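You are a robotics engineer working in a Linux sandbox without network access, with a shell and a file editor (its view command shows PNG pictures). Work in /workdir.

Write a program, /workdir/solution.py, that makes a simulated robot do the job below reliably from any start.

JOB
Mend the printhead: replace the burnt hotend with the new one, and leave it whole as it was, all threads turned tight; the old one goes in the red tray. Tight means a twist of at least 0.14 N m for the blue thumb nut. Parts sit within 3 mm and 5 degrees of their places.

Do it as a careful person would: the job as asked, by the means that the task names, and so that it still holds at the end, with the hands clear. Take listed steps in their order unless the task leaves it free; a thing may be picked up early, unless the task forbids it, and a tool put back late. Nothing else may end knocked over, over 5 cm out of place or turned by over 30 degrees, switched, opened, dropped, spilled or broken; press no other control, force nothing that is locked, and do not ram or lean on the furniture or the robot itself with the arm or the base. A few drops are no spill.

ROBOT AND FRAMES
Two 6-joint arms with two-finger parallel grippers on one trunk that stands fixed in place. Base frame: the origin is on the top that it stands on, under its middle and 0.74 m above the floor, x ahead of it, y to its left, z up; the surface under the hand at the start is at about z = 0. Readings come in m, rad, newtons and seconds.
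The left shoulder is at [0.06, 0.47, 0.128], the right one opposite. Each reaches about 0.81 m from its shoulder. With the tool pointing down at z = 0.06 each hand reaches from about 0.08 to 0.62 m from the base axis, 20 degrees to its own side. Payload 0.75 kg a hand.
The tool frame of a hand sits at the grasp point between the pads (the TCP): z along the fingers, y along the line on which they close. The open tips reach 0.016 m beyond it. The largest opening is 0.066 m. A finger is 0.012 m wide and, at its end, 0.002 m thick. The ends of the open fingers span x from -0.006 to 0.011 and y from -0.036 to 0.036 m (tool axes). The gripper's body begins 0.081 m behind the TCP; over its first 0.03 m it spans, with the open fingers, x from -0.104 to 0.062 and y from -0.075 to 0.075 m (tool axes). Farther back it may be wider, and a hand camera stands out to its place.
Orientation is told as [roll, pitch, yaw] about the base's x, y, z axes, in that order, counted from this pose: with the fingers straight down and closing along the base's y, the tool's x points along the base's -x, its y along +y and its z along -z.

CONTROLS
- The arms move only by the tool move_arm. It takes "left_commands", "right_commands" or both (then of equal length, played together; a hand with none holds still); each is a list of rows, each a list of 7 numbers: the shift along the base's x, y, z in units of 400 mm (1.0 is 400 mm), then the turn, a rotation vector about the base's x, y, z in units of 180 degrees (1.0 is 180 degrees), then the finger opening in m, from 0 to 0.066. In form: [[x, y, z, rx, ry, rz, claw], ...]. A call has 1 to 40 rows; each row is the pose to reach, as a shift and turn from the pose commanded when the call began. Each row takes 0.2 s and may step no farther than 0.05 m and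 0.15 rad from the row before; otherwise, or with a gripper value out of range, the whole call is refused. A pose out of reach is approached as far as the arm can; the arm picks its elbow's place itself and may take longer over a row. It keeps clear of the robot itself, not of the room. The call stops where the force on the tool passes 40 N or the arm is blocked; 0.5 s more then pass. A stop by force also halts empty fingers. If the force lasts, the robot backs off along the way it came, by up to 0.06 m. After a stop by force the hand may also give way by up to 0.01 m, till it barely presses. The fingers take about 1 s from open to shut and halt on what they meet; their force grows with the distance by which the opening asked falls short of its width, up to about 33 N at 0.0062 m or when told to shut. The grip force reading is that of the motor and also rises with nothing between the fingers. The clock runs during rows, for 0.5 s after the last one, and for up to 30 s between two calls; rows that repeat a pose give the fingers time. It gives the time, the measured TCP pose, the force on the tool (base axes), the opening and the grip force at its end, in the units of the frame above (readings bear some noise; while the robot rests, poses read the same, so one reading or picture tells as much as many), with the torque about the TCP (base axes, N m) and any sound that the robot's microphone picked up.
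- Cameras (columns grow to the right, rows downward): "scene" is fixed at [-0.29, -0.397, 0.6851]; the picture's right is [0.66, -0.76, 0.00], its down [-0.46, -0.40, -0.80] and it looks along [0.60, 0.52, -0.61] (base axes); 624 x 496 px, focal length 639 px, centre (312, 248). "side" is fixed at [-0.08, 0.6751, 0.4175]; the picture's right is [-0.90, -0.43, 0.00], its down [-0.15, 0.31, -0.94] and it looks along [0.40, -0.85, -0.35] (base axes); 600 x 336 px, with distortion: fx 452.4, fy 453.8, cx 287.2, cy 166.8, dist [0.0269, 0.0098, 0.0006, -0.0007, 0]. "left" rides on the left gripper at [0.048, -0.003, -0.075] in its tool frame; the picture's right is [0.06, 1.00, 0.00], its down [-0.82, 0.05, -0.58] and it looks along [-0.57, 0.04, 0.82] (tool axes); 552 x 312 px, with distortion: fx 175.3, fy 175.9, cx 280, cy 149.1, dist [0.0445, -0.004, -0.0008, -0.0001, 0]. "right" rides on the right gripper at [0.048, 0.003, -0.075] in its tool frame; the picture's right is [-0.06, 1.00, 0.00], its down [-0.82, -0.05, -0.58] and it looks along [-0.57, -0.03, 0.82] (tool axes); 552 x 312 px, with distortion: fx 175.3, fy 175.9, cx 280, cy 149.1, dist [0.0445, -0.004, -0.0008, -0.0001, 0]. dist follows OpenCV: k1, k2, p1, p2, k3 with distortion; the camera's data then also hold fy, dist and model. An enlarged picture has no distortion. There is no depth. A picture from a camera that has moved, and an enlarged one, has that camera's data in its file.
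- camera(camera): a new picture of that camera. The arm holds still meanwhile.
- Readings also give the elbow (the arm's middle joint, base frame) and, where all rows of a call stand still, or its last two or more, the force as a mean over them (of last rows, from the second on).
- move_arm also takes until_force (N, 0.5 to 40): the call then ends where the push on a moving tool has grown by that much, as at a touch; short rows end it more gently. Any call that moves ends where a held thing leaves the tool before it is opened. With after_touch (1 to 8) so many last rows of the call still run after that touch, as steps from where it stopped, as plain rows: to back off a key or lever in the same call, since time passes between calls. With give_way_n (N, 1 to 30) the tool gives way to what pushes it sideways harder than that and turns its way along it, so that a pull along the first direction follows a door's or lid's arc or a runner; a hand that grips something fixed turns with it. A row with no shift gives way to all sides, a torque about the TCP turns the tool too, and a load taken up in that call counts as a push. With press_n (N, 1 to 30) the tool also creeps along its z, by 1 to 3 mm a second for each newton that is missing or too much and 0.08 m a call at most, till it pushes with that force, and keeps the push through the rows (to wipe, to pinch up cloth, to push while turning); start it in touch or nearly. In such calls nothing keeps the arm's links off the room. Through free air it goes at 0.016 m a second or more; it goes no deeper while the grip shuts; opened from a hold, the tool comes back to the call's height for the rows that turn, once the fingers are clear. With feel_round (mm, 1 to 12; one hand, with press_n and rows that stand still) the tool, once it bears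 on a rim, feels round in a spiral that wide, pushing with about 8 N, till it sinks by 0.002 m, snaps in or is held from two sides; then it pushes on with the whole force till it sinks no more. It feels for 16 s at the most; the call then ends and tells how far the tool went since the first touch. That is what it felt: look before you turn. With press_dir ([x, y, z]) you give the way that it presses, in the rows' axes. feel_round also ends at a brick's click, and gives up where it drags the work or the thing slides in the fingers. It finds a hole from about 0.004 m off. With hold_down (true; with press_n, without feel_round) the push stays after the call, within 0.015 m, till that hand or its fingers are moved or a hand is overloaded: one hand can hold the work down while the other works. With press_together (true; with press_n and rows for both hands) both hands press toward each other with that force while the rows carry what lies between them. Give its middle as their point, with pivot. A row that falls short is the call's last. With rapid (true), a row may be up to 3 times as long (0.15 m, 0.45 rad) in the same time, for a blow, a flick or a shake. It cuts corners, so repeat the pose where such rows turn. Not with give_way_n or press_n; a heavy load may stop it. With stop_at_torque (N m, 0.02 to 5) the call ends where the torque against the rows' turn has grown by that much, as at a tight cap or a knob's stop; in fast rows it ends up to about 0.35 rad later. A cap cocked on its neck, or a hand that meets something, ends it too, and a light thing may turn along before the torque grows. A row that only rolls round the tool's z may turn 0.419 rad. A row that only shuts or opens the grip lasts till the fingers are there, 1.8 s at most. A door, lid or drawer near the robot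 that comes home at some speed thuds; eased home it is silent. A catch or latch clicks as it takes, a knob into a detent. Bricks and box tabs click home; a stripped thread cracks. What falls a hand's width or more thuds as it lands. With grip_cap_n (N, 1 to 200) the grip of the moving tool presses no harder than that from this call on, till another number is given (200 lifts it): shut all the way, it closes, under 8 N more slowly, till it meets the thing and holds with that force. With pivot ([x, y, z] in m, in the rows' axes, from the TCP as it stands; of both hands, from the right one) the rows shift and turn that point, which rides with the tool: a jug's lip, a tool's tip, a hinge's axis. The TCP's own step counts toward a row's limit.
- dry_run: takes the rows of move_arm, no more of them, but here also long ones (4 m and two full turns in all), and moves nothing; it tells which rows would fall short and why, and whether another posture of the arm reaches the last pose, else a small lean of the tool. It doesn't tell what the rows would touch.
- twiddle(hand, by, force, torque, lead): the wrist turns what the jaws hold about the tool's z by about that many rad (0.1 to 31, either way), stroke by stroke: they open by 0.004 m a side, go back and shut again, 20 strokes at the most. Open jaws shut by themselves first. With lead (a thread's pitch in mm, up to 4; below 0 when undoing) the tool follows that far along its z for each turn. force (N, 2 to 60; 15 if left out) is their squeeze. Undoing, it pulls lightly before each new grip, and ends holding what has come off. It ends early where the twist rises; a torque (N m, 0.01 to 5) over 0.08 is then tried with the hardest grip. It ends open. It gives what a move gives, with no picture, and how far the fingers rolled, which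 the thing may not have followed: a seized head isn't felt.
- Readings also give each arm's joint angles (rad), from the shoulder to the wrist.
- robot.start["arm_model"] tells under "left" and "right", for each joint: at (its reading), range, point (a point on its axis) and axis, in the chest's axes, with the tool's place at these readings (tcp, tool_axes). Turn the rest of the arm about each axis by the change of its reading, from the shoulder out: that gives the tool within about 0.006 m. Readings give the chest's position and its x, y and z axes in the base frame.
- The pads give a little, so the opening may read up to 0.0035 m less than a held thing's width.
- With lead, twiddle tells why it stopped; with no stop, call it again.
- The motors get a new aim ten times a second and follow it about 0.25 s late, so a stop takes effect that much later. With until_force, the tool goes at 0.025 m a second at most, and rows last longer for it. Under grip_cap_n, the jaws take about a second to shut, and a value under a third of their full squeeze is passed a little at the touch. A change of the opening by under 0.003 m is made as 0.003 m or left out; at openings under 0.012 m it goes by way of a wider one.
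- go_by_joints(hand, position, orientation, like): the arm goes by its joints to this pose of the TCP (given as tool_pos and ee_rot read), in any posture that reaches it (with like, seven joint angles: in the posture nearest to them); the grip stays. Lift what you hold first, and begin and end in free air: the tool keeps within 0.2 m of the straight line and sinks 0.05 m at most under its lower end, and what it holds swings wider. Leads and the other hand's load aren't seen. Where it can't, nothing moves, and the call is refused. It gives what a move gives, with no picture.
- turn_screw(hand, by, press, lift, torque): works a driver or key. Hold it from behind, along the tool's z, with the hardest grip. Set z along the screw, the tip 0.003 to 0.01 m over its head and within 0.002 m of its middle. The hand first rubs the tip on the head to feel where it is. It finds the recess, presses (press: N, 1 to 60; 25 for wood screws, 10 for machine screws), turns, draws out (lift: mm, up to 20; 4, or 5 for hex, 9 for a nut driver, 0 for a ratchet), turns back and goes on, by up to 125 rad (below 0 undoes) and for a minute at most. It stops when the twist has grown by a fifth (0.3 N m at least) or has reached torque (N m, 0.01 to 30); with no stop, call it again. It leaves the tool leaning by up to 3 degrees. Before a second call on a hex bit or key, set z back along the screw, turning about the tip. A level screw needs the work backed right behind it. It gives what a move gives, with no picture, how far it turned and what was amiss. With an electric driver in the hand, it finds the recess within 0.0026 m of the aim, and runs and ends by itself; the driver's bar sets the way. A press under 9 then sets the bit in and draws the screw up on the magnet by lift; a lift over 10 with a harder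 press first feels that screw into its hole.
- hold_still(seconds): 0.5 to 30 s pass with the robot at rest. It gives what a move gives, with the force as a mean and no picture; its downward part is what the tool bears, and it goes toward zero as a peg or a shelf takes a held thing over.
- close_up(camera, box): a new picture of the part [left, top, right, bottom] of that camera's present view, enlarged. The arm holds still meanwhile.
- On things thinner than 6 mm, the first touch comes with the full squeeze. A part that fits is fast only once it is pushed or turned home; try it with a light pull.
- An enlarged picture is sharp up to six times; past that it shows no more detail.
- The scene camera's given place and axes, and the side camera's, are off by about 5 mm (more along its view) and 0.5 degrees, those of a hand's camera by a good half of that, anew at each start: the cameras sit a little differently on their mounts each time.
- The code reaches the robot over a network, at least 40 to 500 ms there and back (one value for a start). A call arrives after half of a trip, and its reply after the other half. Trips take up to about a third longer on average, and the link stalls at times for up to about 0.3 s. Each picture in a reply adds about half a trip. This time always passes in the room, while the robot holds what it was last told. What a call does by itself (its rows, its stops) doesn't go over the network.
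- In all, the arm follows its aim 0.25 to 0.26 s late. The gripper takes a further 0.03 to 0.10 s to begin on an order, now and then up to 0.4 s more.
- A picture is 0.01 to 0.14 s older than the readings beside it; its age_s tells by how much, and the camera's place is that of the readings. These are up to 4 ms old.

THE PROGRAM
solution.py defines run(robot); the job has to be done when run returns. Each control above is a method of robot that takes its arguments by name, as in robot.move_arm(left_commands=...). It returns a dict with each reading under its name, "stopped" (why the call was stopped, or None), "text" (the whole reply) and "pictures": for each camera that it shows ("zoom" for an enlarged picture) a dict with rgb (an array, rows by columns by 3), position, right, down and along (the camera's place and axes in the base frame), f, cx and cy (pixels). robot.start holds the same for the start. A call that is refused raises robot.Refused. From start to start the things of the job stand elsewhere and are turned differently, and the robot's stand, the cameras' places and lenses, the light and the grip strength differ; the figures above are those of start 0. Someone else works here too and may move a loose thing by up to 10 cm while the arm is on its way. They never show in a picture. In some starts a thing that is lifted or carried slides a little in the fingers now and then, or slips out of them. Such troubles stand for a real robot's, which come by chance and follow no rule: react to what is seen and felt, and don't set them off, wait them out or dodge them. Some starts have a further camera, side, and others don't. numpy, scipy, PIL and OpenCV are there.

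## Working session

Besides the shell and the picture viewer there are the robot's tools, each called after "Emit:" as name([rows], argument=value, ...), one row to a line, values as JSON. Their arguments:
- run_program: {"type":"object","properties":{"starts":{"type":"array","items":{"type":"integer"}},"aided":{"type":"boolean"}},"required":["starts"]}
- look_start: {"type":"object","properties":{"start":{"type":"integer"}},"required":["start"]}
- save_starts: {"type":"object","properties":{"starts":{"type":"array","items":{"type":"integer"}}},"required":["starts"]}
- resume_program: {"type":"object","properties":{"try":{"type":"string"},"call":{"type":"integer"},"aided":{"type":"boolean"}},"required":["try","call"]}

Start 0 reads:
clock: 0.0
left_tool_pos: [0.3265, 0.135, 0.2424]
left_ee_rot: [0.017, 0.016, -0.006]
left_wrist_force: [0.5, 0.5, -0.6]
left_torque: [0.02, -0.04, 0.02]
left_width: 0.0661
left_grasp_force: 0.2
left_joint angles: [0.899, 0.264, 0.0, 1.175, 0.002, 1.728, 0.892]
left_elbow: [0.1439, 0.364, 0.402]
right_tool_pos: [0.3299, -0.1218, 0.2427]
right_ee_rot: [-0.018, 0.014, 0.009]
right_wrist_force: [-0.6, 0.5, 0.3]
right_torque: [0.0, 0.0, 0.02]
right_width: 0.0661
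right_grasp_force: 0.1
right_joint angles: [0.911, 0.312, 0.0, 1.101, 0.002, 1.751, 0.901]
right_elbow: [0.1509, -0.3532, 0.3949]
chest position: [0.0003, -0.0001, 0.128]
chest axes: [[1.0, 0.0004, 0.0], [-0.0004, 1.0, 0.0], [0.0, 0.0, 1.0]]
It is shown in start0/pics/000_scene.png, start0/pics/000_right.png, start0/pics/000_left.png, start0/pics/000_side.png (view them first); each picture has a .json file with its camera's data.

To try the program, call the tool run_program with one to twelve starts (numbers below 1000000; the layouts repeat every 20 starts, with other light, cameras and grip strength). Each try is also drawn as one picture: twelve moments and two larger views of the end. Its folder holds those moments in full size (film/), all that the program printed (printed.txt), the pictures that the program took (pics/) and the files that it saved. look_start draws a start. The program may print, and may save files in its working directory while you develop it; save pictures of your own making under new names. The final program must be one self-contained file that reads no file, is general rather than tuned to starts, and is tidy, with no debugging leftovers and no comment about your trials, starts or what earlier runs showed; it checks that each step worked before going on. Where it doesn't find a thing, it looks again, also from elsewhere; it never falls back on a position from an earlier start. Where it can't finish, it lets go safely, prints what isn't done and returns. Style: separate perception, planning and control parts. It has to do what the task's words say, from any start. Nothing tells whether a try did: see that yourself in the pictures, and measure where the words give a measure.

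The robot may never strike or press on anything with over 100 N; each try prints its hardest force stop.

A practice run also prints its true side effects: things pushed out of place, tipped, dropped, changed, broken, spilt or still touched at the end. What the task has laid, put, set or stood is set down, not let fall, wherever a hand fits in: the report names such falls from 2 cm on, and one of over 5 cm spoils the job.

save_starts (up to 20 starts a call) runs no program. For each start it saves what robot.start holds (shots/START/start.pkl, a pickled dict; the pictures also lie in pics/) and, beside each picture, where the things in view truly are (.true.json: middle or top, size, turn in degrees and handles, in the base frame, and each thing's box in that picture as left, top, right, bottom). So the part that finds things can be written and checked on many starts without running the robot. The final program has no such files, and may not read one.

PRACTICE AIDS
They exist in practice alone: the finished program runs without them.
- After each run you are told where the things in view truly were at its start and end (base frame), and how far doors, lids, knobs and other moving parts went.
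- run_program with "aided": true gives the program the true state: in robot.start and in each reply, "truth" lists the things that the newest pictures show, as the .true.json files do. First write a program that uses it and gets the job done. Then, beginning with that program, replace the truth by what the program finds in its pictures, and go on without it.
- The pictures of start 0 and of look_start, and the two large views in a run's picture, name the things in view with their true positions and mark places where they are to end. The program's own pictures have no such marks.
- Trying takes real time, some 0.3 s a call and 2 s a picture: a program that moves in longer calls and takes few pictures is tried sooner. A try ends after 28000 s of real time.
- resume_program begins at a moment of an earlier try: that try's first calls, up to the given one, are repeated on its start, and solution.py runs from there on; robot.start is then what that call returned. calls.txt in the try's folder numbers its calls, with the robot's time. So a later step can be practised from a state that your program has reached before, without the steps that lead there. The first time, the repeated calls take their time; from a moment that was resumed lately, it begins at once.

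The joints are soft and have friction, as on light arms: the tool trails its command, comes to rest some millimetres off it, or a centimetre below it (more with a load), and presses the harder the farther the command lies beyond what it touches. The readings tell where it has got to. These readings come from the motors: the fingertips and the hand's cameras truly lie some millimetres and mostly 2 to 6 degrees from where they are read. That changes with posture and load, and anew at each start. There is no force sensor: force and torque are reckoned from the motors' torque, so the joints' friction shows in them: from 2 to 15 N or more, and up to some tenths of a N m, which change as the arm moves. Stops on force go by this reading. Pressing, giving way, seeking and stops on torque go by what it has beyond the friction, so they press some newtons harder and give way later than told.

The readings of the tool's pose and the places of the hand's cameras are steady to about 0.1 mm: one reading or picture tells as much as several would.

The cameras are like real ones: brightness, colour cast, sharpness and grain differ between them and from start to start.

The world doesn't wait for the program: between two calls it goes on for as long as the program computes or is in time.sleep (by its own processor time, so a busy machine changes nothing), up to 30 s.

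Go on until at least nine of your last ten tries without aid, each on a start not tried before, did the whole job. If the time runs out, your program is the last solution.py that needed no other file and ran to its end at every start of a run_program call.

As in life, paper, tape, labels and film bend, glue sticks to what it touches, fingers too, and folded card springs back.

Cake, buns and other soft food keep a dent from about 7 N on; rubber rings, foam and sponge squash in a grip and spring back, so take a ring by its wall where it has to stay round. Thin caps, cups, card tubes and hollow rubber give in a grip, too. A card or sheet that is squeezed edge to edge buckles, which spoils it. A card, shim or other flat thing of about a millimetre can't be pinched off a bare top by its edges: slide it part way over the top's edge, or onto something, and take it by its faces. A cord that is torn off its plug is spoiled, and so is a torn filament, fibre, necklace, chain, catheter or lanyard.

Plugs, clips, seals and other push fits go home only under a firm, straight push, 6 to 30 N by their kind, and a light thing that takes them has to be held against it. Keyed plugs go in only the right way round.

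```bash
cd /workdir; ls -laR . | head -50; nproc; free -g; python3 -V; for f in start0/pics/*.json; do echo $f; cat $f; echo; done
```

```text
.:
total 16
drwxr-xr-x  4 agent agent 4096 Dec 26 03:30 .
drwxr-xr-x 22 root  root  4096 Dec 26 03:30 ..
drwxr-xr-x  2 agent agent 4096 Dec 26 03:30 pics
drwxr-xr-x  3 agent agent 4096 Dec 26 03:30 start0

./pics:
total 8
drwxr-xr-x 2 agent agent 4096 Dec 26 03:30 .
drwxr-xr-x 4 agent agent 4096 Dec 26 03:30 ..

./start0:
total 12
drwxr-xr-x 3 agent agent 4096 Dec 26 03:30 .
drwxr-xr-x 4 agent agent 4096 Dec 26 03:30 ..
drwxr-xr-x 2 agent agent 4096 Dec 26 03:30 pics

./start0/pics:
total 1260
drwxr-xr-x 2 agent agent   4096 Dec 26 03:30 .
drwxr-xr-x 3 agent agent   4096 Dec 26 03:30 ..
-rw-r--r-- 1 agent agent    277 Jan  1  1970 000_left.json
-rw-r--r-- 1 agent agent 236348 Jan  1  1970 000_left.png
-rw-r--r-- 1 agent agent    279 Jan  1  1970 000_right.json
-rw-r--r-- 1 agent agent 251132 Jan  1  1970 000_right.png
-rw-r--r-- 1 agent agent    197 Jan  1  1970 000_scene.json
-rw-r--r-- 1 agent agent 467252 Jan  1  1970 000_scene.png
-rw-r--r-- 1 agent agent    276 Jan  1  1970 000_side.json
-rw-r--r-- 1 agent agent 302497 Jan  1  1970 000_side.png
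2
               total        used        free      shared  buff/cache   available
Mem:               3           0           3           0           0           3
Swap:              0           0           0
Python 3.13.15
start0/pics/000_left.json
{"position": [0.2802, 0.1309, 0.3186], "right": [-0.0562, 0.9982, 0.0193], "down": [0.8256, 0.0356, 0.5632], "along": [0.5615, 0.0475, -0.8261], "f": 175.3, "cx": 280.0, "cy": 149.1, "fy": 175.9, "dist": [0.0445, -0.004, -0.0008, -0.0001, 0], "model": "radial", "age_s": 0.035}
start0/pics/000_right.json
{"position": [0.2828, -0.1187, 0.3188], "right": [0.0484, 0.9987, -0.0172], "down": [0.8251, -0.0302, 0.5642], "along": [0.563, -0.0415, -0.8254], "f": 175.3, "cx": 280.0, "cy": 149.1, "fy": 175.9, "dist": [0.0445, -0.004, -0.0008, -0.0001, 0], "model": "radial", "age_s": 0.037}
start0/pics/000_scene.json
{"position": [-0.29, -0.397, 0.6851], "right": [0.6551, -0.7555, 0.0], "down": [-0.4582, -0.3973, -0.7951], "along": [0.6008, 0.5209, -0.6064], "f": 639.2, "cx": 312.0, "cy": 248.0, "age_s": 0.044}
start0/pics/000_side.json
{"position": [-0.08, 0.6751, 0.4175], "right": [-0.9033, -0.4291, 0.0], "down": [-0.1489, 0.3136, -0.9378], "along": [0.4024, -0.8471, -0.3471], "f": 452.4, "cx": 287.2, "cy": 166.8, "fy": 453.8, "dist": [0.0269, 0.0098, 0.0006, -0.0007, 0], "model": "radial", "age_s": 0.043}
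```

View /workdir/start0/pics/000_scene.png

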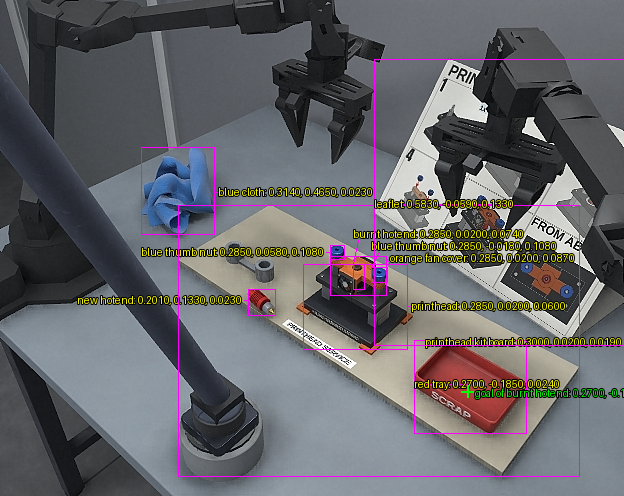

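View /workdir/start0/pics/000_right.png

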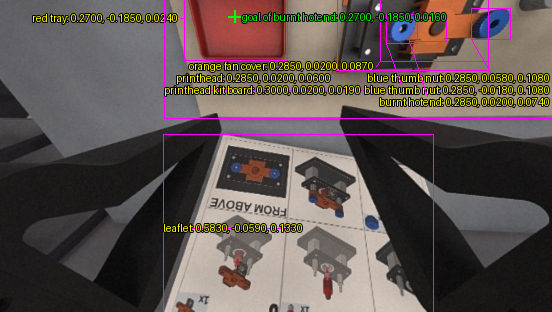

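View /workdir/start0/pics/000_left.png

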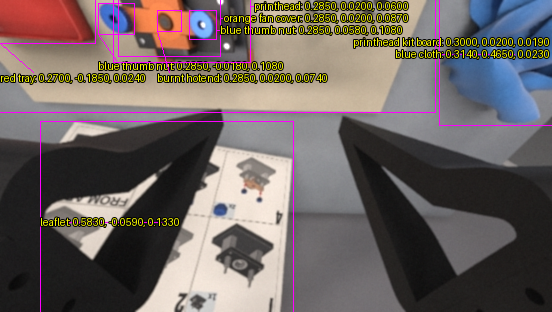

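View /workdir/start0/pics/000_side.png

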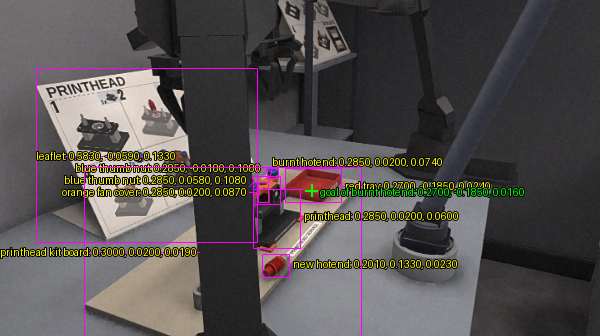

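Emit:
save_starts(starts=[0,1,2,3,4,5,6,7,8,9,10,11,12,13,14,15,16,17,18,19])

```text
shots/0: start.pkl, pics/000_scene.true.json, pics/000_right.true.json, pics/000_left.true.json, pics/000_side.true.json
shots/1: start.pkl, pics/000_scene.true.json, pics/000_right.true.json, pics/000_left.true.json, pics/000_side.true.json
shots/2: start.pkl, pics/000_scene.true.json, pics/000_right.true.json, pics/000_left.true.json, pics/000_side.true.json
shots/3: start.pkl, pics/000_scene.true.json, pics/000_right.true.json, pics/000_left.true.json, pics/000_side.true.json
shots/4: start.pkl, pics/000_scene.true.json, pics/000_right.true.json, pics/000_left.true.json, pics/000_side.true.json
shots/5: start.pkl, pics/000_scene.true.json, pics/000_right.true.json, pics/000_left.true.json, pics/000_side.true.json
shots/6: start.pkl, pics/000_scene.true.json, pics/000_right.true.json, pics/000_left.true.json, pics/000_side.true.json
shots/7: start.pkl, pics/000_scene.true.json, pics/000_right.true.json, pics/000_left.true.json, pics/000_side.true.json
shots/8: start.pkl, pics/000_scene.true.json, pics/000_right.true.json, pics/000_left.true.json, pics/000_side.true.json
shots/9: start.pkl, pics/000_scene.true.json, pics/000_right.true.json, pics/000_left.true.json, pics/000_side.true.json
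shots/10: start.pkl, pics/000_scene.true.json, pics/000_right.true.json, pics/000_left.true.json, pics/000_side.true.json
shots/11: start.pkl, pics/000_scene.true.json, pics/000_right.true.json, pics/000_left.true.json, pics/000_side.true.json
shots/12: start.pkl, pics/000_scene.true.json, pics/000_right.true.json, pics/000_left.true.json, pics/000_side.true.json
shots/13: start.pkl, pics/000_scene.true.json, pics/000_right.true.json, pics/000_left.true.json, pics/000_side.true.json
shots/14: start.pkl, pics/000_scene.true.json, pics/000_right.true.json, pics/000_left.true.json, pics/000_side.true.json
shots/15: start.pkl, pics/000_scene.true.json, pics/000_right.true.json, pics/000_left.true.json, pics/000_side.true.json
shots/16: start.pkl, pics/000_scene.true.json, pics/000_right.true.json, pics/000_left.true.json, pics/000_side.true.json
shots/17: start.pkl, pics/000_scene.true.json, pics/000_right.true.json, pics/000_left.true.json, pics/000_side.true.json
shots/18: start.pkl, pics/000_scene.true.json, pics/000_right.true.json, pics/000_left.true.json, pics/000_side.true.json
shots/19: start.pkl, pics/000_scene.true.json, pics/000_right.true.json, pics/000_left.true.json, pics/000_side.true.json
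```

```bash
cd /workdir; ls shots/0 shots/0/pics shots/1/pics; cat shots/0/pics/000_scene.true.json; python3 -c "
import pickle
d=pickle.load(open('shots/0/start.pkl','rb'))
for k,v in d.items():
    if k=='pictures':
        for c,p in v.items(): print(c,{a:(b if a!='rgb' else b.shape) for a,b in p.items()})
    else: print(k,':',v)
"; pip list 2>/dev/null
```

```text
shots/0:
pics
start.pkl

shots/0/pics:
000_left.json
000_left.png
000_left.true.json
000_right.json
000_right.png
000_right.true.json
000_scene.json
000_scene.png
000_scene.true.json
000_side.json
000_side.png
000_side.true.json

shots/1/pics:
000_left.json
000_left.png
000_left.true.json
000_right.json
000_right.png
000_right.true.json
000_scene.json
000_scene.png
000_scene.true.json
000_side.json
000_side.png
000_side.true.json
{"time_s": 0.0, "things": [{"name": "new hotend", "centre": [0.201, 0.133, 0.023], "size": [0.022, 0.022, 0.061], "yaw": 171.0, "tilt": 90, "foot_top_z": [0.012, 0.034], "box": [248, 289, 275, 315]}, {"name": "orange fan cover", "centre": [0.285, 0.02, 0.087], "size": [0.096, 0.054, 0.029], "yaw": -90.0, "tilt": 0, "foot_top_z": [0.073, 0.102], "box": [330, 256, 386, 295]}, {"name": "blue thumb nut", "centre": [0.285, 0.058, 0.108], "size": [0.02, 0.02, 0.013], "yaw": -90.0, "tilt": 0, "foot_top_z": [0.102, 0.115], "box": [330, 245, 344, 259]}, {"name": "blue thumb nut", "centre": [0.285, -0.018, 0.108], "size": [0.02, 0.02, 0.013], "yaw": -90.0, "tilt": 0, "foot_top_z": [0.102, 0.115], "box": [371, 267, 387, 282]}, {"name": "burnt hotend", "centre": [0.285, 0.02, 0.074], "size": [0.022, 0.022, 0.061], "yaw": -90.0, "tilt": 0, "foot_top_z": [0.044, 0.105], "box": [353, 264, 364, 289]}, {"name": "head scrap", "top": [0.27, -0.185, 0.016], "size": [0.114, 0.084], "yaw": -90.0}, {"name":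 "red tray", "centre": [0.27, -0.185, 0.024], "size": [0.12, 0.09, 0.024], "yaw": -90.0, "tilt": 0, "foot_top_z": [0.012, 0.036], "box": [414, 340, 526, 433]}, {"name": "printhead", "centre": [0.285, 0.02, 0.06], "size": [0.13, 0.09, 0.097], "yaw": -90.0, "tilt": 0, "foot_top_z": [0.012, 0.109], "box": [303, 264, 407, 349]}, {"name": "printhead kit board", "centre": [0.3, 0.02, 0.019], "size": [0.6, 0.22, 0.038], "yaw": -90.0, "tilt": 0, "foot_top_z": [0.0, 0.038], "box": [178, 205, 579, 476]}, {"name": "leaflet", "centre": [0.583, -0.059, 0.133], "size": [0.42, 0.193, 0.265], "yaw": -101.0, "tilt": 0, "foot_top_z": [0.0, 0.265], "box": [374, 59, 624, 345]}, {"name": "blue cloth", "centre": [0.314, 0.465, 0.023], "corners": [[0.237, 0.489, 0.001], [0.244, 0.376, 0.007], [0.404, 0.491, 0.044], [0.388, 0.533, 0.016]], "top_z": 0.069, "own_corners": [[0.237, 0.489, 0.001], [0.244, 0.376, 0.007], [0.391, 0.499, 0.001], [0.298, 0.526, 0.018]], "lies_open": 0.21, "box": [141, 147, 214, 234]}]}stopped : None
text : clock: 0.0
left_tool_pos: [0.3265, 0.135, 0.2424]
left_ee_rot: [0.017, 0.016, -0.006]
left_wrist_force: [0.5, 0.5, -0.6]
left_torque: [0.02, -0.04, 0.02]
left_width: 0.0661
left_grasp_force: 0.2
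left_joint angles: [0.899, 0.264, 0.0, 1.175, 0.002, 1.728, 0.892]
left_elbow: [0.1439, 0.364, 0.402]
right_tool_pos: [0.3299, -0.1218, 0.2427]
right_ee_rot: [-0.018, 0.014, 0.009]
right_wrist_force: [-0.6, 0.5, 0.3]
right_torque: [0.0, 0.0, 0.02]
right_width: 0.0661
right_grasp_force: 0.1
right_joint angles: [0.911, 0.312, 0.0, 1.101, 0.002, 1.751, 0.901]
right_elbow: [0.1509, -0.3532, 0.3949]
chest position: [0.0003, -0.0001, 0.128]
chest axes: [[1.0, 0.0004, 0.0], [-0.0004, 1.0, 0.0], [0.0, 0.0, 1.0]]
clock : 0.0
left_tool_pos : [0.3265, 0.135, 0.2424]
left_ee_rot : [0.017, 0.016, -0.006]
left_wrist_force : [0.5, 0.5, -0.6]
left_torque : [0.02, -0.04, 0.02]
left_width : 0.0661
left_grasp_force : 0.2
left_joint angles : [0.899, 0.264, 0.0, 1.175, 0.002, 1.728, 0.892]
left_elbow : [0.1439, 0.364, 0.402]
right_tool_pos : [0.3299, -0.1218, 0.2427]
right_ee_rot : [-0.018, 0.014, 0.009]
right_wrist_force : [-0.6, 0.5, 0.3]
right_torque : [0.0, 0.0, 0.02]
right_width : 0.0661
right_grasp_force : 0.1
right_joint angles : [0.911, 0.312, 0.0, 1.101, 0.002, 1.751, 0.901]
right_elbow : [0.1509, -0.3532, 0.3949]
chest position : [0.0003, -0.0001, 0.128]
chest axes : [[1.0, 0.0004, 0.0], [-0.0004, 1.0, 0.0], [0.0, 0.0, 1.0]]
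scene {'position': array([-0.29  , -0.397 ,  0.6851]), 'right': array([ 0.6551, -0.7555,  0.    ]), 'down': array([-0.4582, -0.3973, -0.7951]), 'along': array([ 0.6008,  0.5209, -0.6064]), 'f': 639.2, 'cx': 312.0, 'cy': 248.0, 'age_s': 0.044, 'rgb': (496, 624, 3)}
right {'position': array([ 0.2828, -0.1187,  0.3188]), 'right': array([ 0.0484,  0.9987, -0.0172]), 'down': array([ 0.8251, -0.0302,  0.5642]), 'along': array([ 0.563 , -0.0415, -0.8254]), 'f': 175.3, 'cx': 280.0, 'cy': 149.1, 'fy': 175.9, 'dist': array([ 0.0445, -0.004 , -0.0008, -0.0001,  0.    ]), 'model': 'radial', 'age_s': 0.037, 'rgb': (312, 552, 3)}
left {'position': array([0.2802, 0.1309, 0.3186]), 'right': array([-0.0562,  0.9982,  0.0193]), 'down': array([0.8256, 0.0356, 0.5632]), 'along': array([ 0.5615,  0.0475, -0.8261]), 'f': 175.3, 'cx': 280.0, 'cy': 149.1, 'fy': 175.9, 'dist': array([ 0.0445, -0.004 , -0.0008, -0.0001,  0.    ]), 'model': 'radial', 'age_s': 0.035, 'rgb': (312, 552, 3)}
side {'position': array([-0.08  ,  0.6751,  0.4175]), 'right': array([-0.9033, -0.4291,  0.    ]), 'down': array([-0.1489,  0.3136, -0.9378]), 'along': array([ 0.4024, -0.8471, -0.3471]), 'f': 452.4, 'cx': 287.2, 'cy': 166.8, 'fy': 453.8, 'dist': array([ 0.0269,  0.0098,  0.0006, -0.0007,  0.    ]), 'model': 'radial', 'age_s': 0.043, 'rgb': (336, 600, 3)}
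arm_model : {'left': {'at': [0.89832, 0.2632, 0.0, 1.17478, 0.00087, 1.72788, 0.89221], 'range': [[-3.05433, 3.05433], [-1.81514, 1.22173], [0.0, 0.0], [0.03491, 3.10669], [-3.05433, 3.05433], [-1.8326, 2.19911], [-3.05433, 3.05433]], 'point': [[0.06, 0.47, -0.048], [0.06, 0.47, 0.0], [0.06, 0.47, 0.0], [0.1444, 0.364, 0.2742], [0.2679, 0.2089, 0.3007], [0.3297, 0.1314, 0.314], [0.328, 0.1333, 0.2092]], 'axis': [[0.0, 0.0, -1.0], [0.7823, 0.623, 0.0], [0.0, 0.0, 0.0], [0.7823, 0.623, 0.0], [-0.6175, 0.7754, -0.1325], [0.7823, 0.6229, -0.0009], [0.0158, -0.0183, 0.9997]], 'slides': [False, False, False, False, False, False, False], 'tcp': [0.3266, 0.135, 0.1143], 'tool_axes': [[-0.9999, 0.0054, 0.0151], [0.0056, 0.9998, 0.0182], [-0.015, 0.0183, -0.9997]]}, 'right': {'at': [0.91054, 0.31154, 0.0, 1.10183, 0.00105, 1.75022, 0.90094], 'range': [[-3.05433, 3.05433], [-1.81514, 1.22173], [0.0, 0.0], [0.03491, 3.10669], [-3.05433, 3.05433], [-1.8326, 2.19911], [-3.05433, 3.05433]], 'point': [[0.06, -0.47, -0.048], [0.06, -0.47, 0.0], [0.06, -0.47, 0.0], [0.1512, -0.3526, 0.2673], [0.2723, -0.1966, 0.2987], [0.3329, -0.1186, 0.3144], [0.3314, -0.1203, 0.2097]], 'axis': [[0.0, 0.0, 1.0], [-0.7899, 0.6133, 0.0], [0.0, 0.0, 0.0], [-0.7899, 0.6133, 0.0], [0.6057, 0.7801, 0.1568], [-0.79, 0.6131, 0.001], [-0.0143, -0.0167, -0.9998]], 'slides': [False, False, False, False, False, False, False], 'tcp': [0.3301, -0.1219, 0.1147], 'tool_axes': [[-0.9999, -0.009, 0.0137], [-0.0092, 0.9998, -0.0166], [-0.0135, -0.0167, -0.9998]]}}
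```

```bash
cd /workdir; pip list 2>/dev/null; python3 -c "import cv2,scipy,numpy;print(cv2.__version__,scipy.__version__,numpy.__version__)"; python3 -c "
import json,pickle
for s in range(20):
    t=json.load(open(f'shots/{s}/pics/000_scene.true.json'))
    d=pickle.load(open(f'shots/{s}/start.pkl','rb'))
    print('== ',s,list(d['pictures']),d['left_tool_pos'],d['right_tool_pos'],d['arm_model']['left']['point'][0],d['chest position'],d['pictures']['scene']['position'],d['pictures']['scene']['f'],d['pictures']['scene']['rgb'].shape,d['pictures']['left']['rgb'].shape,d['pictures']['left']['f'])
    for x in t['things']:
        print('    ',x['name'],x.get('centre',x.get('top')),x.get('size'),x.get('yaw'),x.get('tilt'))
"
```

```text
4.12.0 1.16.1 2.3.5
==  0 ['scene', 'right', 'left', 'side'] [0.3265, 0.135, 0.2424] [0.3299, -0.1218, 0.2427] [0.06, 0.47, -0.048] [0.0003, -0.0001, 0.128] [-0.29   -0.397   0.6851] 639.2 (496, 624, 3) (312, 552, 3) 175.3
     new hotend [0.201, 0.133, 0.023] [0.022, 0.022, 0.061] 171.0 90
     orange fan cover [0.285, 0.02, 0.087] [0.096, 0.054, 0.029] -90.0 0
     blue thumb nut [0.285, 0.058, 0.108] [0.02, 0.02, 0.013] -90.0 0
     blue thumb nut [0.285, -0.018, 0.108] [0.02, 0.02, 0.013] -90.0 0
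     burnt hotend [0.285, 0.02, 0.074] [0.022, 0.022, 0.061] -90.0 0
     head scrap [0.27, -0.185, 0.016] [0.114, 0.084] -90.0 None
     red tray [0.27, -0.185, 0.024] [0.12, 0.09, 0.024] -90.0 0
     printhead [0.285, 0.02, 0.06] [0.13, 0.09, 0.097] -90.0 0
     printhead kit board [0.3, 0.02, 0.019] [0.6, 0.22, 0.038] -90.0 0
     leaflet [0.583, -0.059, 0.133] [0.42, 0.193, 0.265] -101.0 0
     blue cloth [0.314, 0.465, 0.023] None None None
==  1 ['scene', 'right', 'left', 'side'] [0.3222, 0.1469, 0.2725] [0.2785, -0.0727, 0.289] [0.06, 0.47, -0.048] [-0.0001, -0.0, 0.1281] [-0.02    0.4514  0.7415] 679.6 (496, 624, 3) (312, 552, 3) 175.3
     new hotend [0.272, -0.044, 0.023] [0.022, 0.022, 0.061] 119.0 90
     orange fan cover [0.285, 0.07, 0.087] [0.096, 0.054, 0.029] -90.0 0
     blue thumb nut [0.285, 0.108, 0.108] [0.02, 0.02, 0.013] -90.0 0
     blue thumb nut [0.285, 0.032, 0.108] [0.02, 0.02, 0.013] -90.0 0
     burnt hotend [0.285, 0.07, 0.074] [0.022, 0.022, 0.061] -90.0 0
     head scrap [0.27, -0.135, 0.016] [0.114, 0.084] -90.0 None
     printhead [0.285, 0.07, 0.06] [0.13, 0.09, 0.097] -90.0 0
     printhead kit board [0.3, 0.07, 0.019] [0.6, 0.22, 0.038] -90.0 0
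     red tray [0.27, -0.135, 0.024] [0.12, 0.09, 0.024] -90.0 0
     leaflet [0.596, -0.014, 0.133] [0.42, 0.193, 0.265] -87.0 0
     blue cloth [0.314, 0.515, 0.023] None None None
==  2 ['scene', 'right', 'left', 'side'] [0.3174, 0.1555, 0.2435] [0.3377, -0.0996, 0.2629] [0.06, 0.47, -0.048] [-0.0001, 0.0, 0.1282] [-0.1005 -0.5007  0.7231] 681.4 (496, 624, 3) (312, 552, 3) 175.3
     new hotend [0.207, -0.023, 0.025] [0.022, 0.022, 0.061] 17.0 96
     orange fan cover [0.235, 0.07, 0.087] [0.096, 0.054, 0.029] -90.0 0
     blue thumb nut [0.235, 0.108, 0.108] [0.02, 0.02, 0.013] -90.0 0
     blue thumb nut [0.235, 0.032, 0.108] [0.02, 0.02, 0.013] -90.0 0
     burnt hotend [0.235, 0.07, 0.074] [0.022, 0.022, 0.061] -90.0 0
     head scrap [0.22, -0.135, 0.016] [0.114, 0.084] -90.0 None
     printhead [0.235, 0.07, 0.06] [0.13, 0.09, 0.097] -90.0 0
     printhead kit board [0.25, 0.07, 0.019] [0.6, 0.22, 0.038] -90.0 0
     leaflet [0.52, 0.005, 0.133] [0.42, 0.193, 0.265] -77.0 0
     red tray [0.22, -0.135, 0.024] [0.12, 0.09, 0.024] -90.0 0
     blue cloth [0.264, 0.515, 0.023] None None None
==  3 ['scene', 'right', 'left', 'side'] [0.3365, 0.1072, 0.2422] [0.3532, -0.2229, 0.2439] [0.06, 0.47, -0.048] [0.0002, -0.0, 0.128] [-0.2241  0.3498  0.7788] 681.4 (496, 624, 3) (312, 552, 3) 175.3
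     new hotend [0.18, 0.147, 0.023] [0.022, 0.022, 0.061] 121.0 88
     orange fan cover [0.235, -0.03, 0.087] [0.096, 0.054, 0.029] -90.0 0
     blue thumb nut [0.235, 0.008, 0.108] [0.02, 0.02, 0.013] -90.0 0
     blue thumb nut [0.235, -0.068, 0.108] [0.02, 0.02, 0.013] -90.0 0
     burnt hotend [0.235, -0.03, 0.074] [0.022, 0.022, 0.061] -90.0 0
     head scrap [0.22, -0.235, 0.016] [0.114, 0.084] -90.0 None
     leaflet [0.506, 0.024, 0.133] [0.42, 0.193, 0.265] -88.0 0
     red tray [0.22, -0.235, 0.024] [0.12, 0.09, 0.024] -90.0 0
     printhead [0.235, -0.03, 0.06] [0.13, 0.09, 0.097] -90.0 0
     printhead kit board [0.25, -0.03, 0.019] [0.6, 0.22, 0.038] -90.0 0
     blue cloth [0.264, 0.415, 0.023] None None None
==  4 ['scene', 'right', 'left', 'side'] [0.3458, 0.0684, 0.2416] [0.3104, -0.1677, 0.2434] [0.06, 0.47, -0.048] [0.0, 0.0001, 0.1281] [-0.2962  0.3846  0.5981] 681.4 (496, 624, 3) (312, 552, 3) 175.3
     new hotend [0.22, 0.076, 0.023] [0.022, 0.022, 0.061] -7.0 90
     orange fan cover [0.285, -0.03, 0.087] [0.096, 0.054, 0.029] -90.0 0
     blue thumb nut [0.285, 0.008, 0.108] [0.02, 0.02, 0.013] -90.0 0
     blue thumb nut [0.285, -0.068, 0.108] [0.02, 0.02, 0.013] -90.0 0
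     burnt hotend [0.285, -0.03, 0.074] [0.022, 0.022, 0.061] -90.0 0
     head scrap [0.27, -0.235, 0.016] [0.114, 0.084] -90.0 None
     printhead [0.285, -0.03, 0.06] [0.13, 0.09, 0.097] -90.0 0
     red tray [0.27, -0.235, 0.024] [0.12, 0.09, 0.024] -90.0 0
     printhead kit board [0.3, -0.03, 0.019] [0.6, 0.22, 0.038] -90.0 0
     leaflet [0.574, -0.145, 0.133] [0.42, 0.193, 0.265] -88.0 0
     blue cloth [0.314, 0.415, 0.023] None None None
==  5 ['scene', 'right', 'left', 'side'] [0.3007, 0.1868, 0.2658] [0.2854, -0.03, 0.2416] [0.06, 0.47, -0.048] [0.0001, -0.0001, 0.128] [-0.2799 -0.3853  0.6695] 681.4 (496, 624, 3) (312, 552, 3) 175.3
     new hotend [0.221, 0.197, 0.023] [0.022, 0.022, 0.061] -46.0 90
     orange fan cover [0.235, 0.07, 0.087] [0.096, 0.054, 0.029] -90.0 0
     blue thumb nut [0.235, 0.108, 0.108] [0.02, 0.02, 0.013] -90.0 0
     blue thumb nut [0.235, 0.032, 0.108] [0.02, 0.02, 0.013] -90.0 0
     burnt hotend [0.235, 0.07, 0.074] [0.022, 0.022, 0.061] -90.0 0
     head scrap [0.22, -0.135, 0.016] [0.114, 0.084] -90.0 None
     printhead [0.235, 0.07, 0.06] [0.13, 0.09, 0.097] -90.0 0
     red tray [0.22, -0.135, 0.024] [0.12, 0.09, 0.024] -90.0 0
     printhead kit board [0.25, 0.07, 0.019] [0.6, 0.22, 0.038] -90.0 0
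     leaflet [0.515, 0.052, 0.133] [0.42, 0.193, 0.265] -99.0 0
     blue cloth [0.264, 0.515, 0.023] None None None
==  6 ['scene', 'right', 'left', 'side'] [0.3283, 0.1294, 0.2426] [0.3261, -0.135, 0.2426] [0.06, 0.47, -0.048] [-0.0, 0.0, 0.1279] [-0.1863 -0.2935  0.8165] 619.4 (496, 624, 3) (312, 552, 3) 175.3
     new hotend [0.24, 0.217, 0.025] [0.022, 0.022, 0.061] -98.0 96
     orange fan cover [0.285, 0.02, 0.087] [0.096, 0.054, 0.029] -90.0 0
     blue thumb nut [0.285, 0.058, 0.108] [0.02, 0.02, 0.013] -90.0 0
     blue thumb nut [0.285, -0.018, 0.108] [0.02, 0.02, 0.013] -90.0 0
     burnt hotend [0.285, 0.02, 0.074] [0.022, 0.022, 0.061] -90.0 0
     head scrap [0.27, -0.185, 0.016] [0.114, 0.084] -90.0 None
     red tray [0.27, -0.185, 0.024] [0.12, 0.09, 0.024] -90.0 0
     printhead [0.285, 0.02, 0.06] [0.13, 0.09, 0.097] -90.0 0
     printhead kit board [0.3, 0.02, 0.019] [0.6, 0.22, 0.038] -90.0 0
     leaflet [0.576, -0.108, 0.133] [0.42, 0.193, 0.265] -99.0 0
     blue cloth [0.314, 0.465, 0.023] None None None
==  7 ['scene', 'right', 'left', 'side'] [0.2962, 0.1941, 0.2798] [0.2813, -0.0628, 0.2855] [0.06, 0.47, -0.048] [-0.0, 0.0001, 0.128] [-0.3336  0.4326  0.6073] 623.1 (496, 624, 3) (312, 552, 3) 175.3
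     new hotend [0.219, -0.046, 0.023] [0.022, 0.022, 0.061] -130.0 90
     orange fan cover [0.235, 0.07, 0.087] [0.096, 0.054, 0.029] -90.0 0
     blue thumb nut [0.235, 0.108, 0.108] [0.02, 0.02, 0.013] -90.0 0
     blue thumb nut [0.235, 0.032, 0.108] [0.02, 0.02, 0.013] -90.0 0
     burnt hotend [0.235, 0.07, 0.074] [0.022, 0.022, 0.061] -90.0 0
     head scrap [0.22, -0.135, 0.016] [0.114, 0.084] -90.0 None
     printhead [0.235, 0.07, 0.06] [0.13, 0.09, 0.097] -90.0 0
     red tray [0.22, -0.135, 0.024] [0.12, 0.09, 0.024] -90.0 0
     printhead kit board [0.25, 0.07, 0.019] [0.6, 0.22, 0.038] -90.0 0
     leaflet [0.528, 0.123, 0.133] [0.42, 0.193, 0.265] -82.0 0
     blue cloth [0.264, 0.515, 0.023] None None None
==  8 ['scene', 'right', 'left', 'side'] [0.3304, 0.1235, 0.2423] [0.3501, -0.2278, 0.2438] [0.06, 0.47, -0.048] [0.0001, 0.0, 0.1282] [-0.2305  0.4522  0.5809] 646.3 (496, 624, 3) (312, 552, 3) 175.3
     new hotend [0.207, 0.157, 0.023] [0.022, 0.022, 0.061] 95.0 90
     orange fan cover [0.285, -0.03, 0.087] [0.096, 0.054, 0.029] -90.0 0
     blue thumb nut [0.285, 0.008, 0.108] [0.02, 0.02, 0.013] -90.0 0
     blue thumb nut [0.285, -0.068, 0.108] [0.02, 0.02, 0.013] -90.0 0
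     burnt hotend [0.285, -0.03, 0.074] [0.022, 0.022, 0.061] -90.0 0
     head scrap [0.27, -0.235, 0.016] [0.114, 0.084] -90.0 None
     red tray [0.27, -0.235, 0.024] [0.12, 0.09, 0.024] -90.0 0
     printhead [0.285, -0.03, 0.06] [0.13, 0.09, 0.097] -90.0 0
     printhead kit board [0.3, -0.03, 0.019] [0.6, 0.22, 0.038] -90.0 0
     leaflet [0.581, -0.029, 0.133] [0.42, 0.193, 0.265] -83.0 0
     blue cloth [0.314, 0.415, 0.023] None None None
==  9 ['scene', 'right', 'left', 'side'] [0.3188, 0.2711, 0.3024] [0.3455, -0.0643, 0.241] [0.06, 0.47, -0.048] [-0.0001, 0.0, 0.128] [-0.0224 -0.3952  0.8588] 620.4 (496, 624, 3) (312, 552, 3) 175.3
     new hotend [0.146, 0.18, 0.023] [0.022, 0.022, 0.061] 122.0 90
     orange fan cover [0.235, 0.07, 0.087] [0.096, 0.054, 0.029] -90.0 0
     blue thumb nut [0.235, 0.108, 0.108] [0.02, 0.02, 0.013] -90.0 0
     blue thumb nut [0.235, 0.032, 0.108] [0.02, 0.02, 0.013] -90.0 0
     burnt hotend [0.235, 0.07, 0.074] [0.022, 0.022, 0.061] -90.0 0
     head scrap [0.22, -0.135, 0.016] [0.114, 0.084] -90.0 None
     leaflet [0.525, 0.011, 0.133] [0.42, 0.193, 0.265] -86.0 0
     red tray [0.22, -0.135, 0.024] [0.12, 0.09, 0.024] -90.0 0
     printhead [0.235, 0.07, 0.06] [0.13, 0.09, 0.097] -90.0 0
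     printhead kit board [0.25, 0.07, 0.019] [0.6, 0.22, 0.038] -90.0 0
     blue cloth [0.264, 0.515, 0.023] None None None
==  10 ['scene', 'right', 'left', 'side'] [0.2708, 0.1014, 0.2918] [0.2752, -0.0848, 0.2793] [0.06, 0.47, -0.048] [0.0001, -0.0001, 0.1279] [-0.2951  0.693   0.9044] 681.4 (496, 624, 3) (312, 552, 3) 175.3
     new hotend [0.224, 0.173, 0.023] [0.022, 0.022, 0.061] -128.0 90
     orange fan cover [0.285, 0.02, 0.087] [0.096, 0.054, 0.029] -90.0 0
     blue thumb nut [0.285, 0.058, 0.108] [0.02, 0.02, 0.013] -90.0 0
     blue thumb nut [0.285, -0.018, 0.108] [0.02, 0.02, 0.013] -90.0 0
     burnt hotend [0.285, 0.02, 0.074] [0.022, 0.022, 0.061] -90.0 0
     head scrap [0.27, -0.185, 0.016] [0.114, 0.084] -90.0 None
     printhead [0.285, 0.02, 0.06] [0.13, 0.09, 0.097] -90.0 0
     red tray [0.27, -0.185, 0.024] [0.12, 0.09, 0.024] -90.0 0
     printhead kit board [0.3, 0.02, 0.019] [0.6, 0.22, 0.038] -90.0 0
     leaflet [0.557, -0.043, 0.133] [0.42, 0.193, 0.265] -93.0 0
==  11 ['scene', 'right', 'left', 'side'] [0.3364, 0.2493, 0.2675] [0.3428, -0.0771, 0.2418] [0.06, 0.47, -0.048] [0.0, -0.0, 0.1279] [-0.1286  0.5256  0.7864] 681.4 (496, 624, 3) (312, 552, 3) 175.3
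     new hotend [0.076, 0.078, 0.011] [0.022, 0.022, 0.061] 89.0 90
     orange fan cover [0.235, 0.07, 0.087] [0.096, 0.054, 0.029] -90.0 0
     blue thumb nut [0.235, 0.108, 0.108] [0.02, 0.02, 0.013] -90.0 0
     blue thumb nut [0.235, 0.032, 0.108] [0.02, 0.02, 0.013] -90.0 0
     burnt hotend [0.235, 0.07, 0.074] [0.022, 0.022, 0.061] -90.0 0
     head scrap [0.22, -0.135, 0.016] [0.114, 0.084] -90.0 None
     leaflet [0.515, -0.02, 0.133] [0.42, 0.193, 0.265] -90.0 0
     red tray [0.22, -0.135, 0.024] [0.12, 0.09, 0.024] -90.0 0
     printhead [0.235, 0.07, 0.06] [0.13, 0.09, 0.097] -90.0 0
     printhead kit board [0.25, 0.07, 0.019] [0.6, 0.22, 0.038] -90.0 0
     blue cloth [0.264, 0.515, 0.023] None None None
==  12 ['scene', 'right', 'left', 'side'] [0.3253, 0.1371, 0.2425] [0.3227, -0.1424, 0.2737] [0.06, 0.47, -0.048] [-0.0, 0.0002, 0.1281] [-0.1394 -0.4168  0.8191] 575.8 (496, 624, 3) (312, 552, 3) 175.3
     new hotend [0.148, 0.193, 0.011] [0.022, 0.022, 0.061] 84.0 90
     orange fan cover [0.285, 0.02, 0.087] [0.096, 0.054, 0.029] -90.0 0
     blue thumb nut [0.285, 0.058, 0.108] [0.02, 0.02, 0.013] -90.0 0
     blue thumb nut [0.285, -0.018, 0.108] [0.02, 0.02, 0.013] -90.0 0
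     burnt hotend [0.285, 0.02, 0.074] [0.022, 0.022, 0.061] -90.0 0
     head scrap [0.27, -0.185, 0.016] [0.114, 0.084] -90.0 None
     printhead [0.285, 0.02, 0.06] [0.13, 0.09, 0.097] -90.0 0
     printhead kit board [0.3, 0.02, 0.019] [0.6, 0.22, 0.038] -90.0 0
     red tray [0.27, -0.185, 0.024] [0.12, 0.09, 0.024] -90.0 0
     leaflet [0.603, -0.045, 0.133] [0.42, 0.193, 0.265] -88.0 0
     blue cloth [0.314, 0.465, 0.023] None None None
==  13 ['scene', 'right', 'left', 'side'] [0.3501, 0.2291, 0.244] [0.3386, -0.094, 0.2418] [0.06, 0.47, -0.048] [0.0, -0.0001, 0.1279] [-0.1234 -0.5491  0.711 ] 681.4 (496, 624, 3) (312, 552, 3) 175.3
     new hotend [0.028, 0.231, 0.011] [0.022, 0.022, 0.061] -10.0 90
     orange fan cover [0.235, 0.02, 0.087] [0.096, 0.054, 0.029] -90.0 0
     blue thumb nut [0.235, 0.058, 0.108] [0.02, 0.02, 0.013] -90.0 0
     blue thumb nut [0.235, -0.018, 0.108] [0.02, 0.02, 0.013] -90.0 0
     burnt hotend [0.235, 0.02, 0.074] [0.022, 0.022, 0.061] -90.0 0
     head scrap [0.22, -0.185, 0.016] [0.114, 0.084] -90.0 None
     printhead [0.235, 0.02, 0.06] [0.13, 0.09, 0.097] -90.0 0
     leaflet [0.53, 0.011, 0.133] [0.42, 0.193, 0.265] -95.0 0
     red tray [0.22, -0.185, 0.024] [0.12, 0.09, 0.024] -90.0 0
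     printhead kit board [0.25, 0.02, 0.019] [0.6, 0.22, 0.038] -90.0 0
     blue cloth [0.264, 0.465, 0.023] None None None
==  14 ['scene', 'right', 'left', 'side'] [0.3216, 0.1463, 0.2431] [0.3228, -0.1407, 0.2433] [0.06, 0.47, -0.048] [-0.0002, 0.0001, 0.1278] [-0.0817  0.4772  0.8009] 662.6 (496, 624, 3) (312, 552, 3) 175.3
     new hotend [0.228, 0.206, 0.023] [0.022, 0.022, 0.061] 140.0 90
     orange fan cover [0.285, 0.02, 0.087] [0.096, 0.054, 0.029] -90.0 0
     blue thumb nut [0.285, 0.058, 0.108] [0.02, 0.02, 0.013] -90.0 0
     blue thumb nut [0.285, -0.018, 0.108] [0.02, 0.02, 0.013] -90.0 0
     burnt hotend [0.285, 0.02, 0.074] [0.022, 0.022, 0.061] -90.0 0
     head scrap [0.27, -0.185, 0.016] [0.114, 0.084] -90.0 None
     red tray [0.27, -0.185, 0.024] [0.12, 0.09, 0.024] -90.0 0
     printhead [0.285, 0.02, 0.06] [0.13, 0.09, 0.097] -90.0 0
     printhead kit board [0.3, 0.02, 0.019] [0.6, 0.22, 0.038] -90.0 0
     leaflet [0.599, -0.075, 0.133] [0.42, 0.193, 0.265] -84.0 0
     blue cloth [0.314, 0.465, 0.023] None None None
==  15 ['scene', 'right', 'left', 'side'] [0.3186, 0.152, 0.2426] [0.3332, -0.1149, 0.2425] [0.06, 0.47, -0.048] [0.0, -0.0, 0.128] [-0.2247  0.5437  0.5934] 681.4 (496, 624, 3) (312, 552, 3) 175.3
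     new hotend [0.215, -0.029, 0.023] [0.022, 0.022, 0.061] -167.0 90
     orange fan cover [0.235, 0.07, 0.087] [0.096, 0.054, 0.029] -90.0 0
     blue thumb nut [0.235, 0.108, 0.108] [0.02, 0.02, 0.013] -90.0 0
     blue thumb nut [0.235, 0.032, 0.108] [0.02, 0.02, 0.013] -90.0 0
     burnt hotend [0.235, 0.07, 0.074] [0.022, 0.022, 0.061] -90.0 0
     head scrap [0.22, -0.135, 0.016] [0.114, 0.084] -90.0 None
     printhead [0.235, 0.07, 0.06] [0.13, 0.09, 0.097] -90.0 0
     leaflet [0.497, 0.062, 0.133] [0.42, 0.193, 0.265] -88.0 0
     red tray [0.22, -0.135, 0.024] [0.12, 0.09, 0.024] -90.0 0
     printhead kit board [0.25, 0.07, 0.019] [0.6, 0.22, 0.038] -90.0 0
     blue cloth [0.264, 0.515, 0.023] None None None
==  16 ['scene', 'right', 'left', 'side'] [0.3095, 0.1713, 0.243] [0.2751, -0.0835, 0.2704] [0.06, 0.47, -0.048] [0.0001, -0.0, 0.128] [0.0338 0.4636 0.8501] 681.4 (496, 624, 3) (312, 552, 3) 175.3
     new hotend [0.217, 0.171, 0.023] [0.022, 0.022, 0.061] -17.0 90
     orange fan cover [0.285, 0.02, 0.087] [0.096, 0.054, 0.029] -90.0 0
     blue thumb nut [0.285, 0.058, 0.108] [0.02, 0.02, 0.013] -90.0 0
     blue thumb nut [0.285, -0.018, 0.108] [0.02, 0.02, 0.013] -90.0 0
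     burnt hotend [0.285, 0.02, 0.074] [0.022, 0.022, 0.061] -90.0 0
     head scrap [0.27, -0.185, 0.016] [0.114, 0.084] -90.0 None
     printhead [0.285, 0.02, 0.06] [0.13, 0.09, 0.097] -90.0 0
     red tray [0.27, -0.185, 0.024] [0.12, 0.09, 0.024] -90.0 0
     printhead kit board [0.3, 0.02, 0.019] [0.6, 0.22, 0.038] -90.0 0
     blue cloth [0.314, 0.465, 0.023] None None None
     leaflet [0.598, -0.089, 0.133] [0.42, 0.193, 0.265] -87.0 0
==  17 ['scene', 'right', 'left', 'side'] [0.3722, 0.3189, 0.2737] [0.2862, -0.0312, 0.2665] [0.06, 0.47, -0.048] [0.0, 0.0, 0.128] [-0.1002  0.4468  0.8112] 579.1 (496, 624, 3) (312, 552, 3) 175.3
     new hotend [0.228, 0.259, 0.024] [0.022, 0.022, 0.061] 78.0 95
     orange fan cover [0.235, 0.07, 0.087] [0.096, 0.054, 0.029] -90.0 0
     blue thumb nut [0.235, 0.108, 0.108] [0.02, 0.02, 0.013] -90.0 0
     blue thumb nut [0.235, 0.032, 0.108] [0.02, 0.02, 0.013] -90.0 0
     burnt hotend [0.235, 0.07, 0.074] [0.022, 0.022, 0.061] -90.0 0
     head scrap [0.22, -0.135, 0.016] [0.114, 0.084] -90.0 None
     printhead [0.235, 0.07, 0.06] [0.13, 0.09, 0.097] -90.0 0
     red tray [0.22, -0.135, 0.024] [0.12, 0.09, 0.024] -90.0 0
     printhead kit board [0.25, 0.07, 0.019] [0.6, 0.22, 0.038] -90.0 0
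     leaflet [0.52, 0.071, 0.133] [0.42, 0.193, 0.265] -82.0 0
     blue cloth [0.264, 0.515, 0.023] None None None
==  18 ['scene', 'right', 'left', 'side'] [0.3152, 0.1599, 0.243] [0.3239, -0.1385, 0.2432] [0.06, 0.47, -0.048] [0.0, 0.0002, 0.1279] [-0.0992  0.5155  0.7302] 637.6 (496, 624, 3) (312, 552, 3) 175.3
     new hotend [0.261, 0.149, 0.023] [0.022, 0.022, 0.061] -44.0 90
     orange fan cover [0.285, 0.02, 0.087] [0.096, 0.054, 0.029] -90.0 0
     blue thumb nut [0.285, 0.058, 0.108] [0.02, 0.02, 0.013] -90.0 0
     blue thumb nut [0.285, -0.018, 0.108] [0.02, 0.02, 0.013] -90.0 0
     burnt hotend [0.285, 0.02, 0.074] [0.022, 0.022, 0.061] -90.0 0
     head scrap [0.27, -0.185, 0.016] [0.114, 0.084] -90.0 None
     red tray [0.27, -0.185, 0.024] [0.12, 0.09, 0.024] -90.0 0
     printhead [0.285, 0.02, 0.06] [0.13, 0.09, 0.097] -90.0 0
     printhead kit board [0.3, 0.02, 0.019] [0.6, 0.22, 0.038] -90.0 0
     leaflet [0.574, 0.072, 0.133] [0.42, 0.193, 0.265] -96.0 0
     blue cloth [0.314, 0.465, 0.023] None None None
==  19 ['scene', 'right', 'left', 'side'] [0.2991, 0.1892, 0.2684] [0.2824, -0.0554, 0.2765] [0.06, 0.47, -0.048] [0.0001, 0.0001, 0.1281] [-0.1215  0.6774  1.0954] 681.4 (496, 624, 3) (312, 552, 3) 175.3
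     new hotend [0.104, 0.117, 0.011] [0.022, 0.022, 0.061] 36.0 90
     orange fan cover [0.235, 0.07, 0.087] [0.096, 0.054, 0.029] -90.0 0
     blue thumb nut [0.235, 0.108, 0.108] [0.02, 0.02, 0.013] -90.0 0
     blue thumb nut [0.235, 0.032, 0.108] [0.02, 0.02, 0.013] -90.0 0
     burnt hotend [0.235, 0.07, 0.074] [0.022, 0.022, 0.061] -90.0 0
     head scrap [0.22, -0.135, 0.016] [0.114, 0.084] -90.0 None
     printhead [0.235, 0.07, 0.06] [0.13, 0.09, 0.097] -90.0 0
     red tray [0.22, -0.135, 0.024] [0.12, 0.09, 0.024] -90.0 0
     printhead kit board [0.25, 0.07, 0.019] [0.6, 0.22, 0.038] -90.0 0
     leaflet [0.541, -0.027, 0.133] [0.42, 0.193, 0.265] -91.0 0
     blue cloth [0.264, 0.515, 0.023] None None None
```

```bash
cd /workdir; mkdir -p view; python3 -c "
from PIL import Image
ims=[Image.open(f'shots/{s}/pics/000_scene.png') for s in range(20)]
for k in range(0,20,6):
    W=Image.new('RGB',(640*3,500*2))
    for i,im in enumerate(ims[k:k+6]):
        W.paste(im,(640*(i%3),500*(i//3)))
    W.save(f'view/m{k}.png')
"
```

```text
(no output)
```

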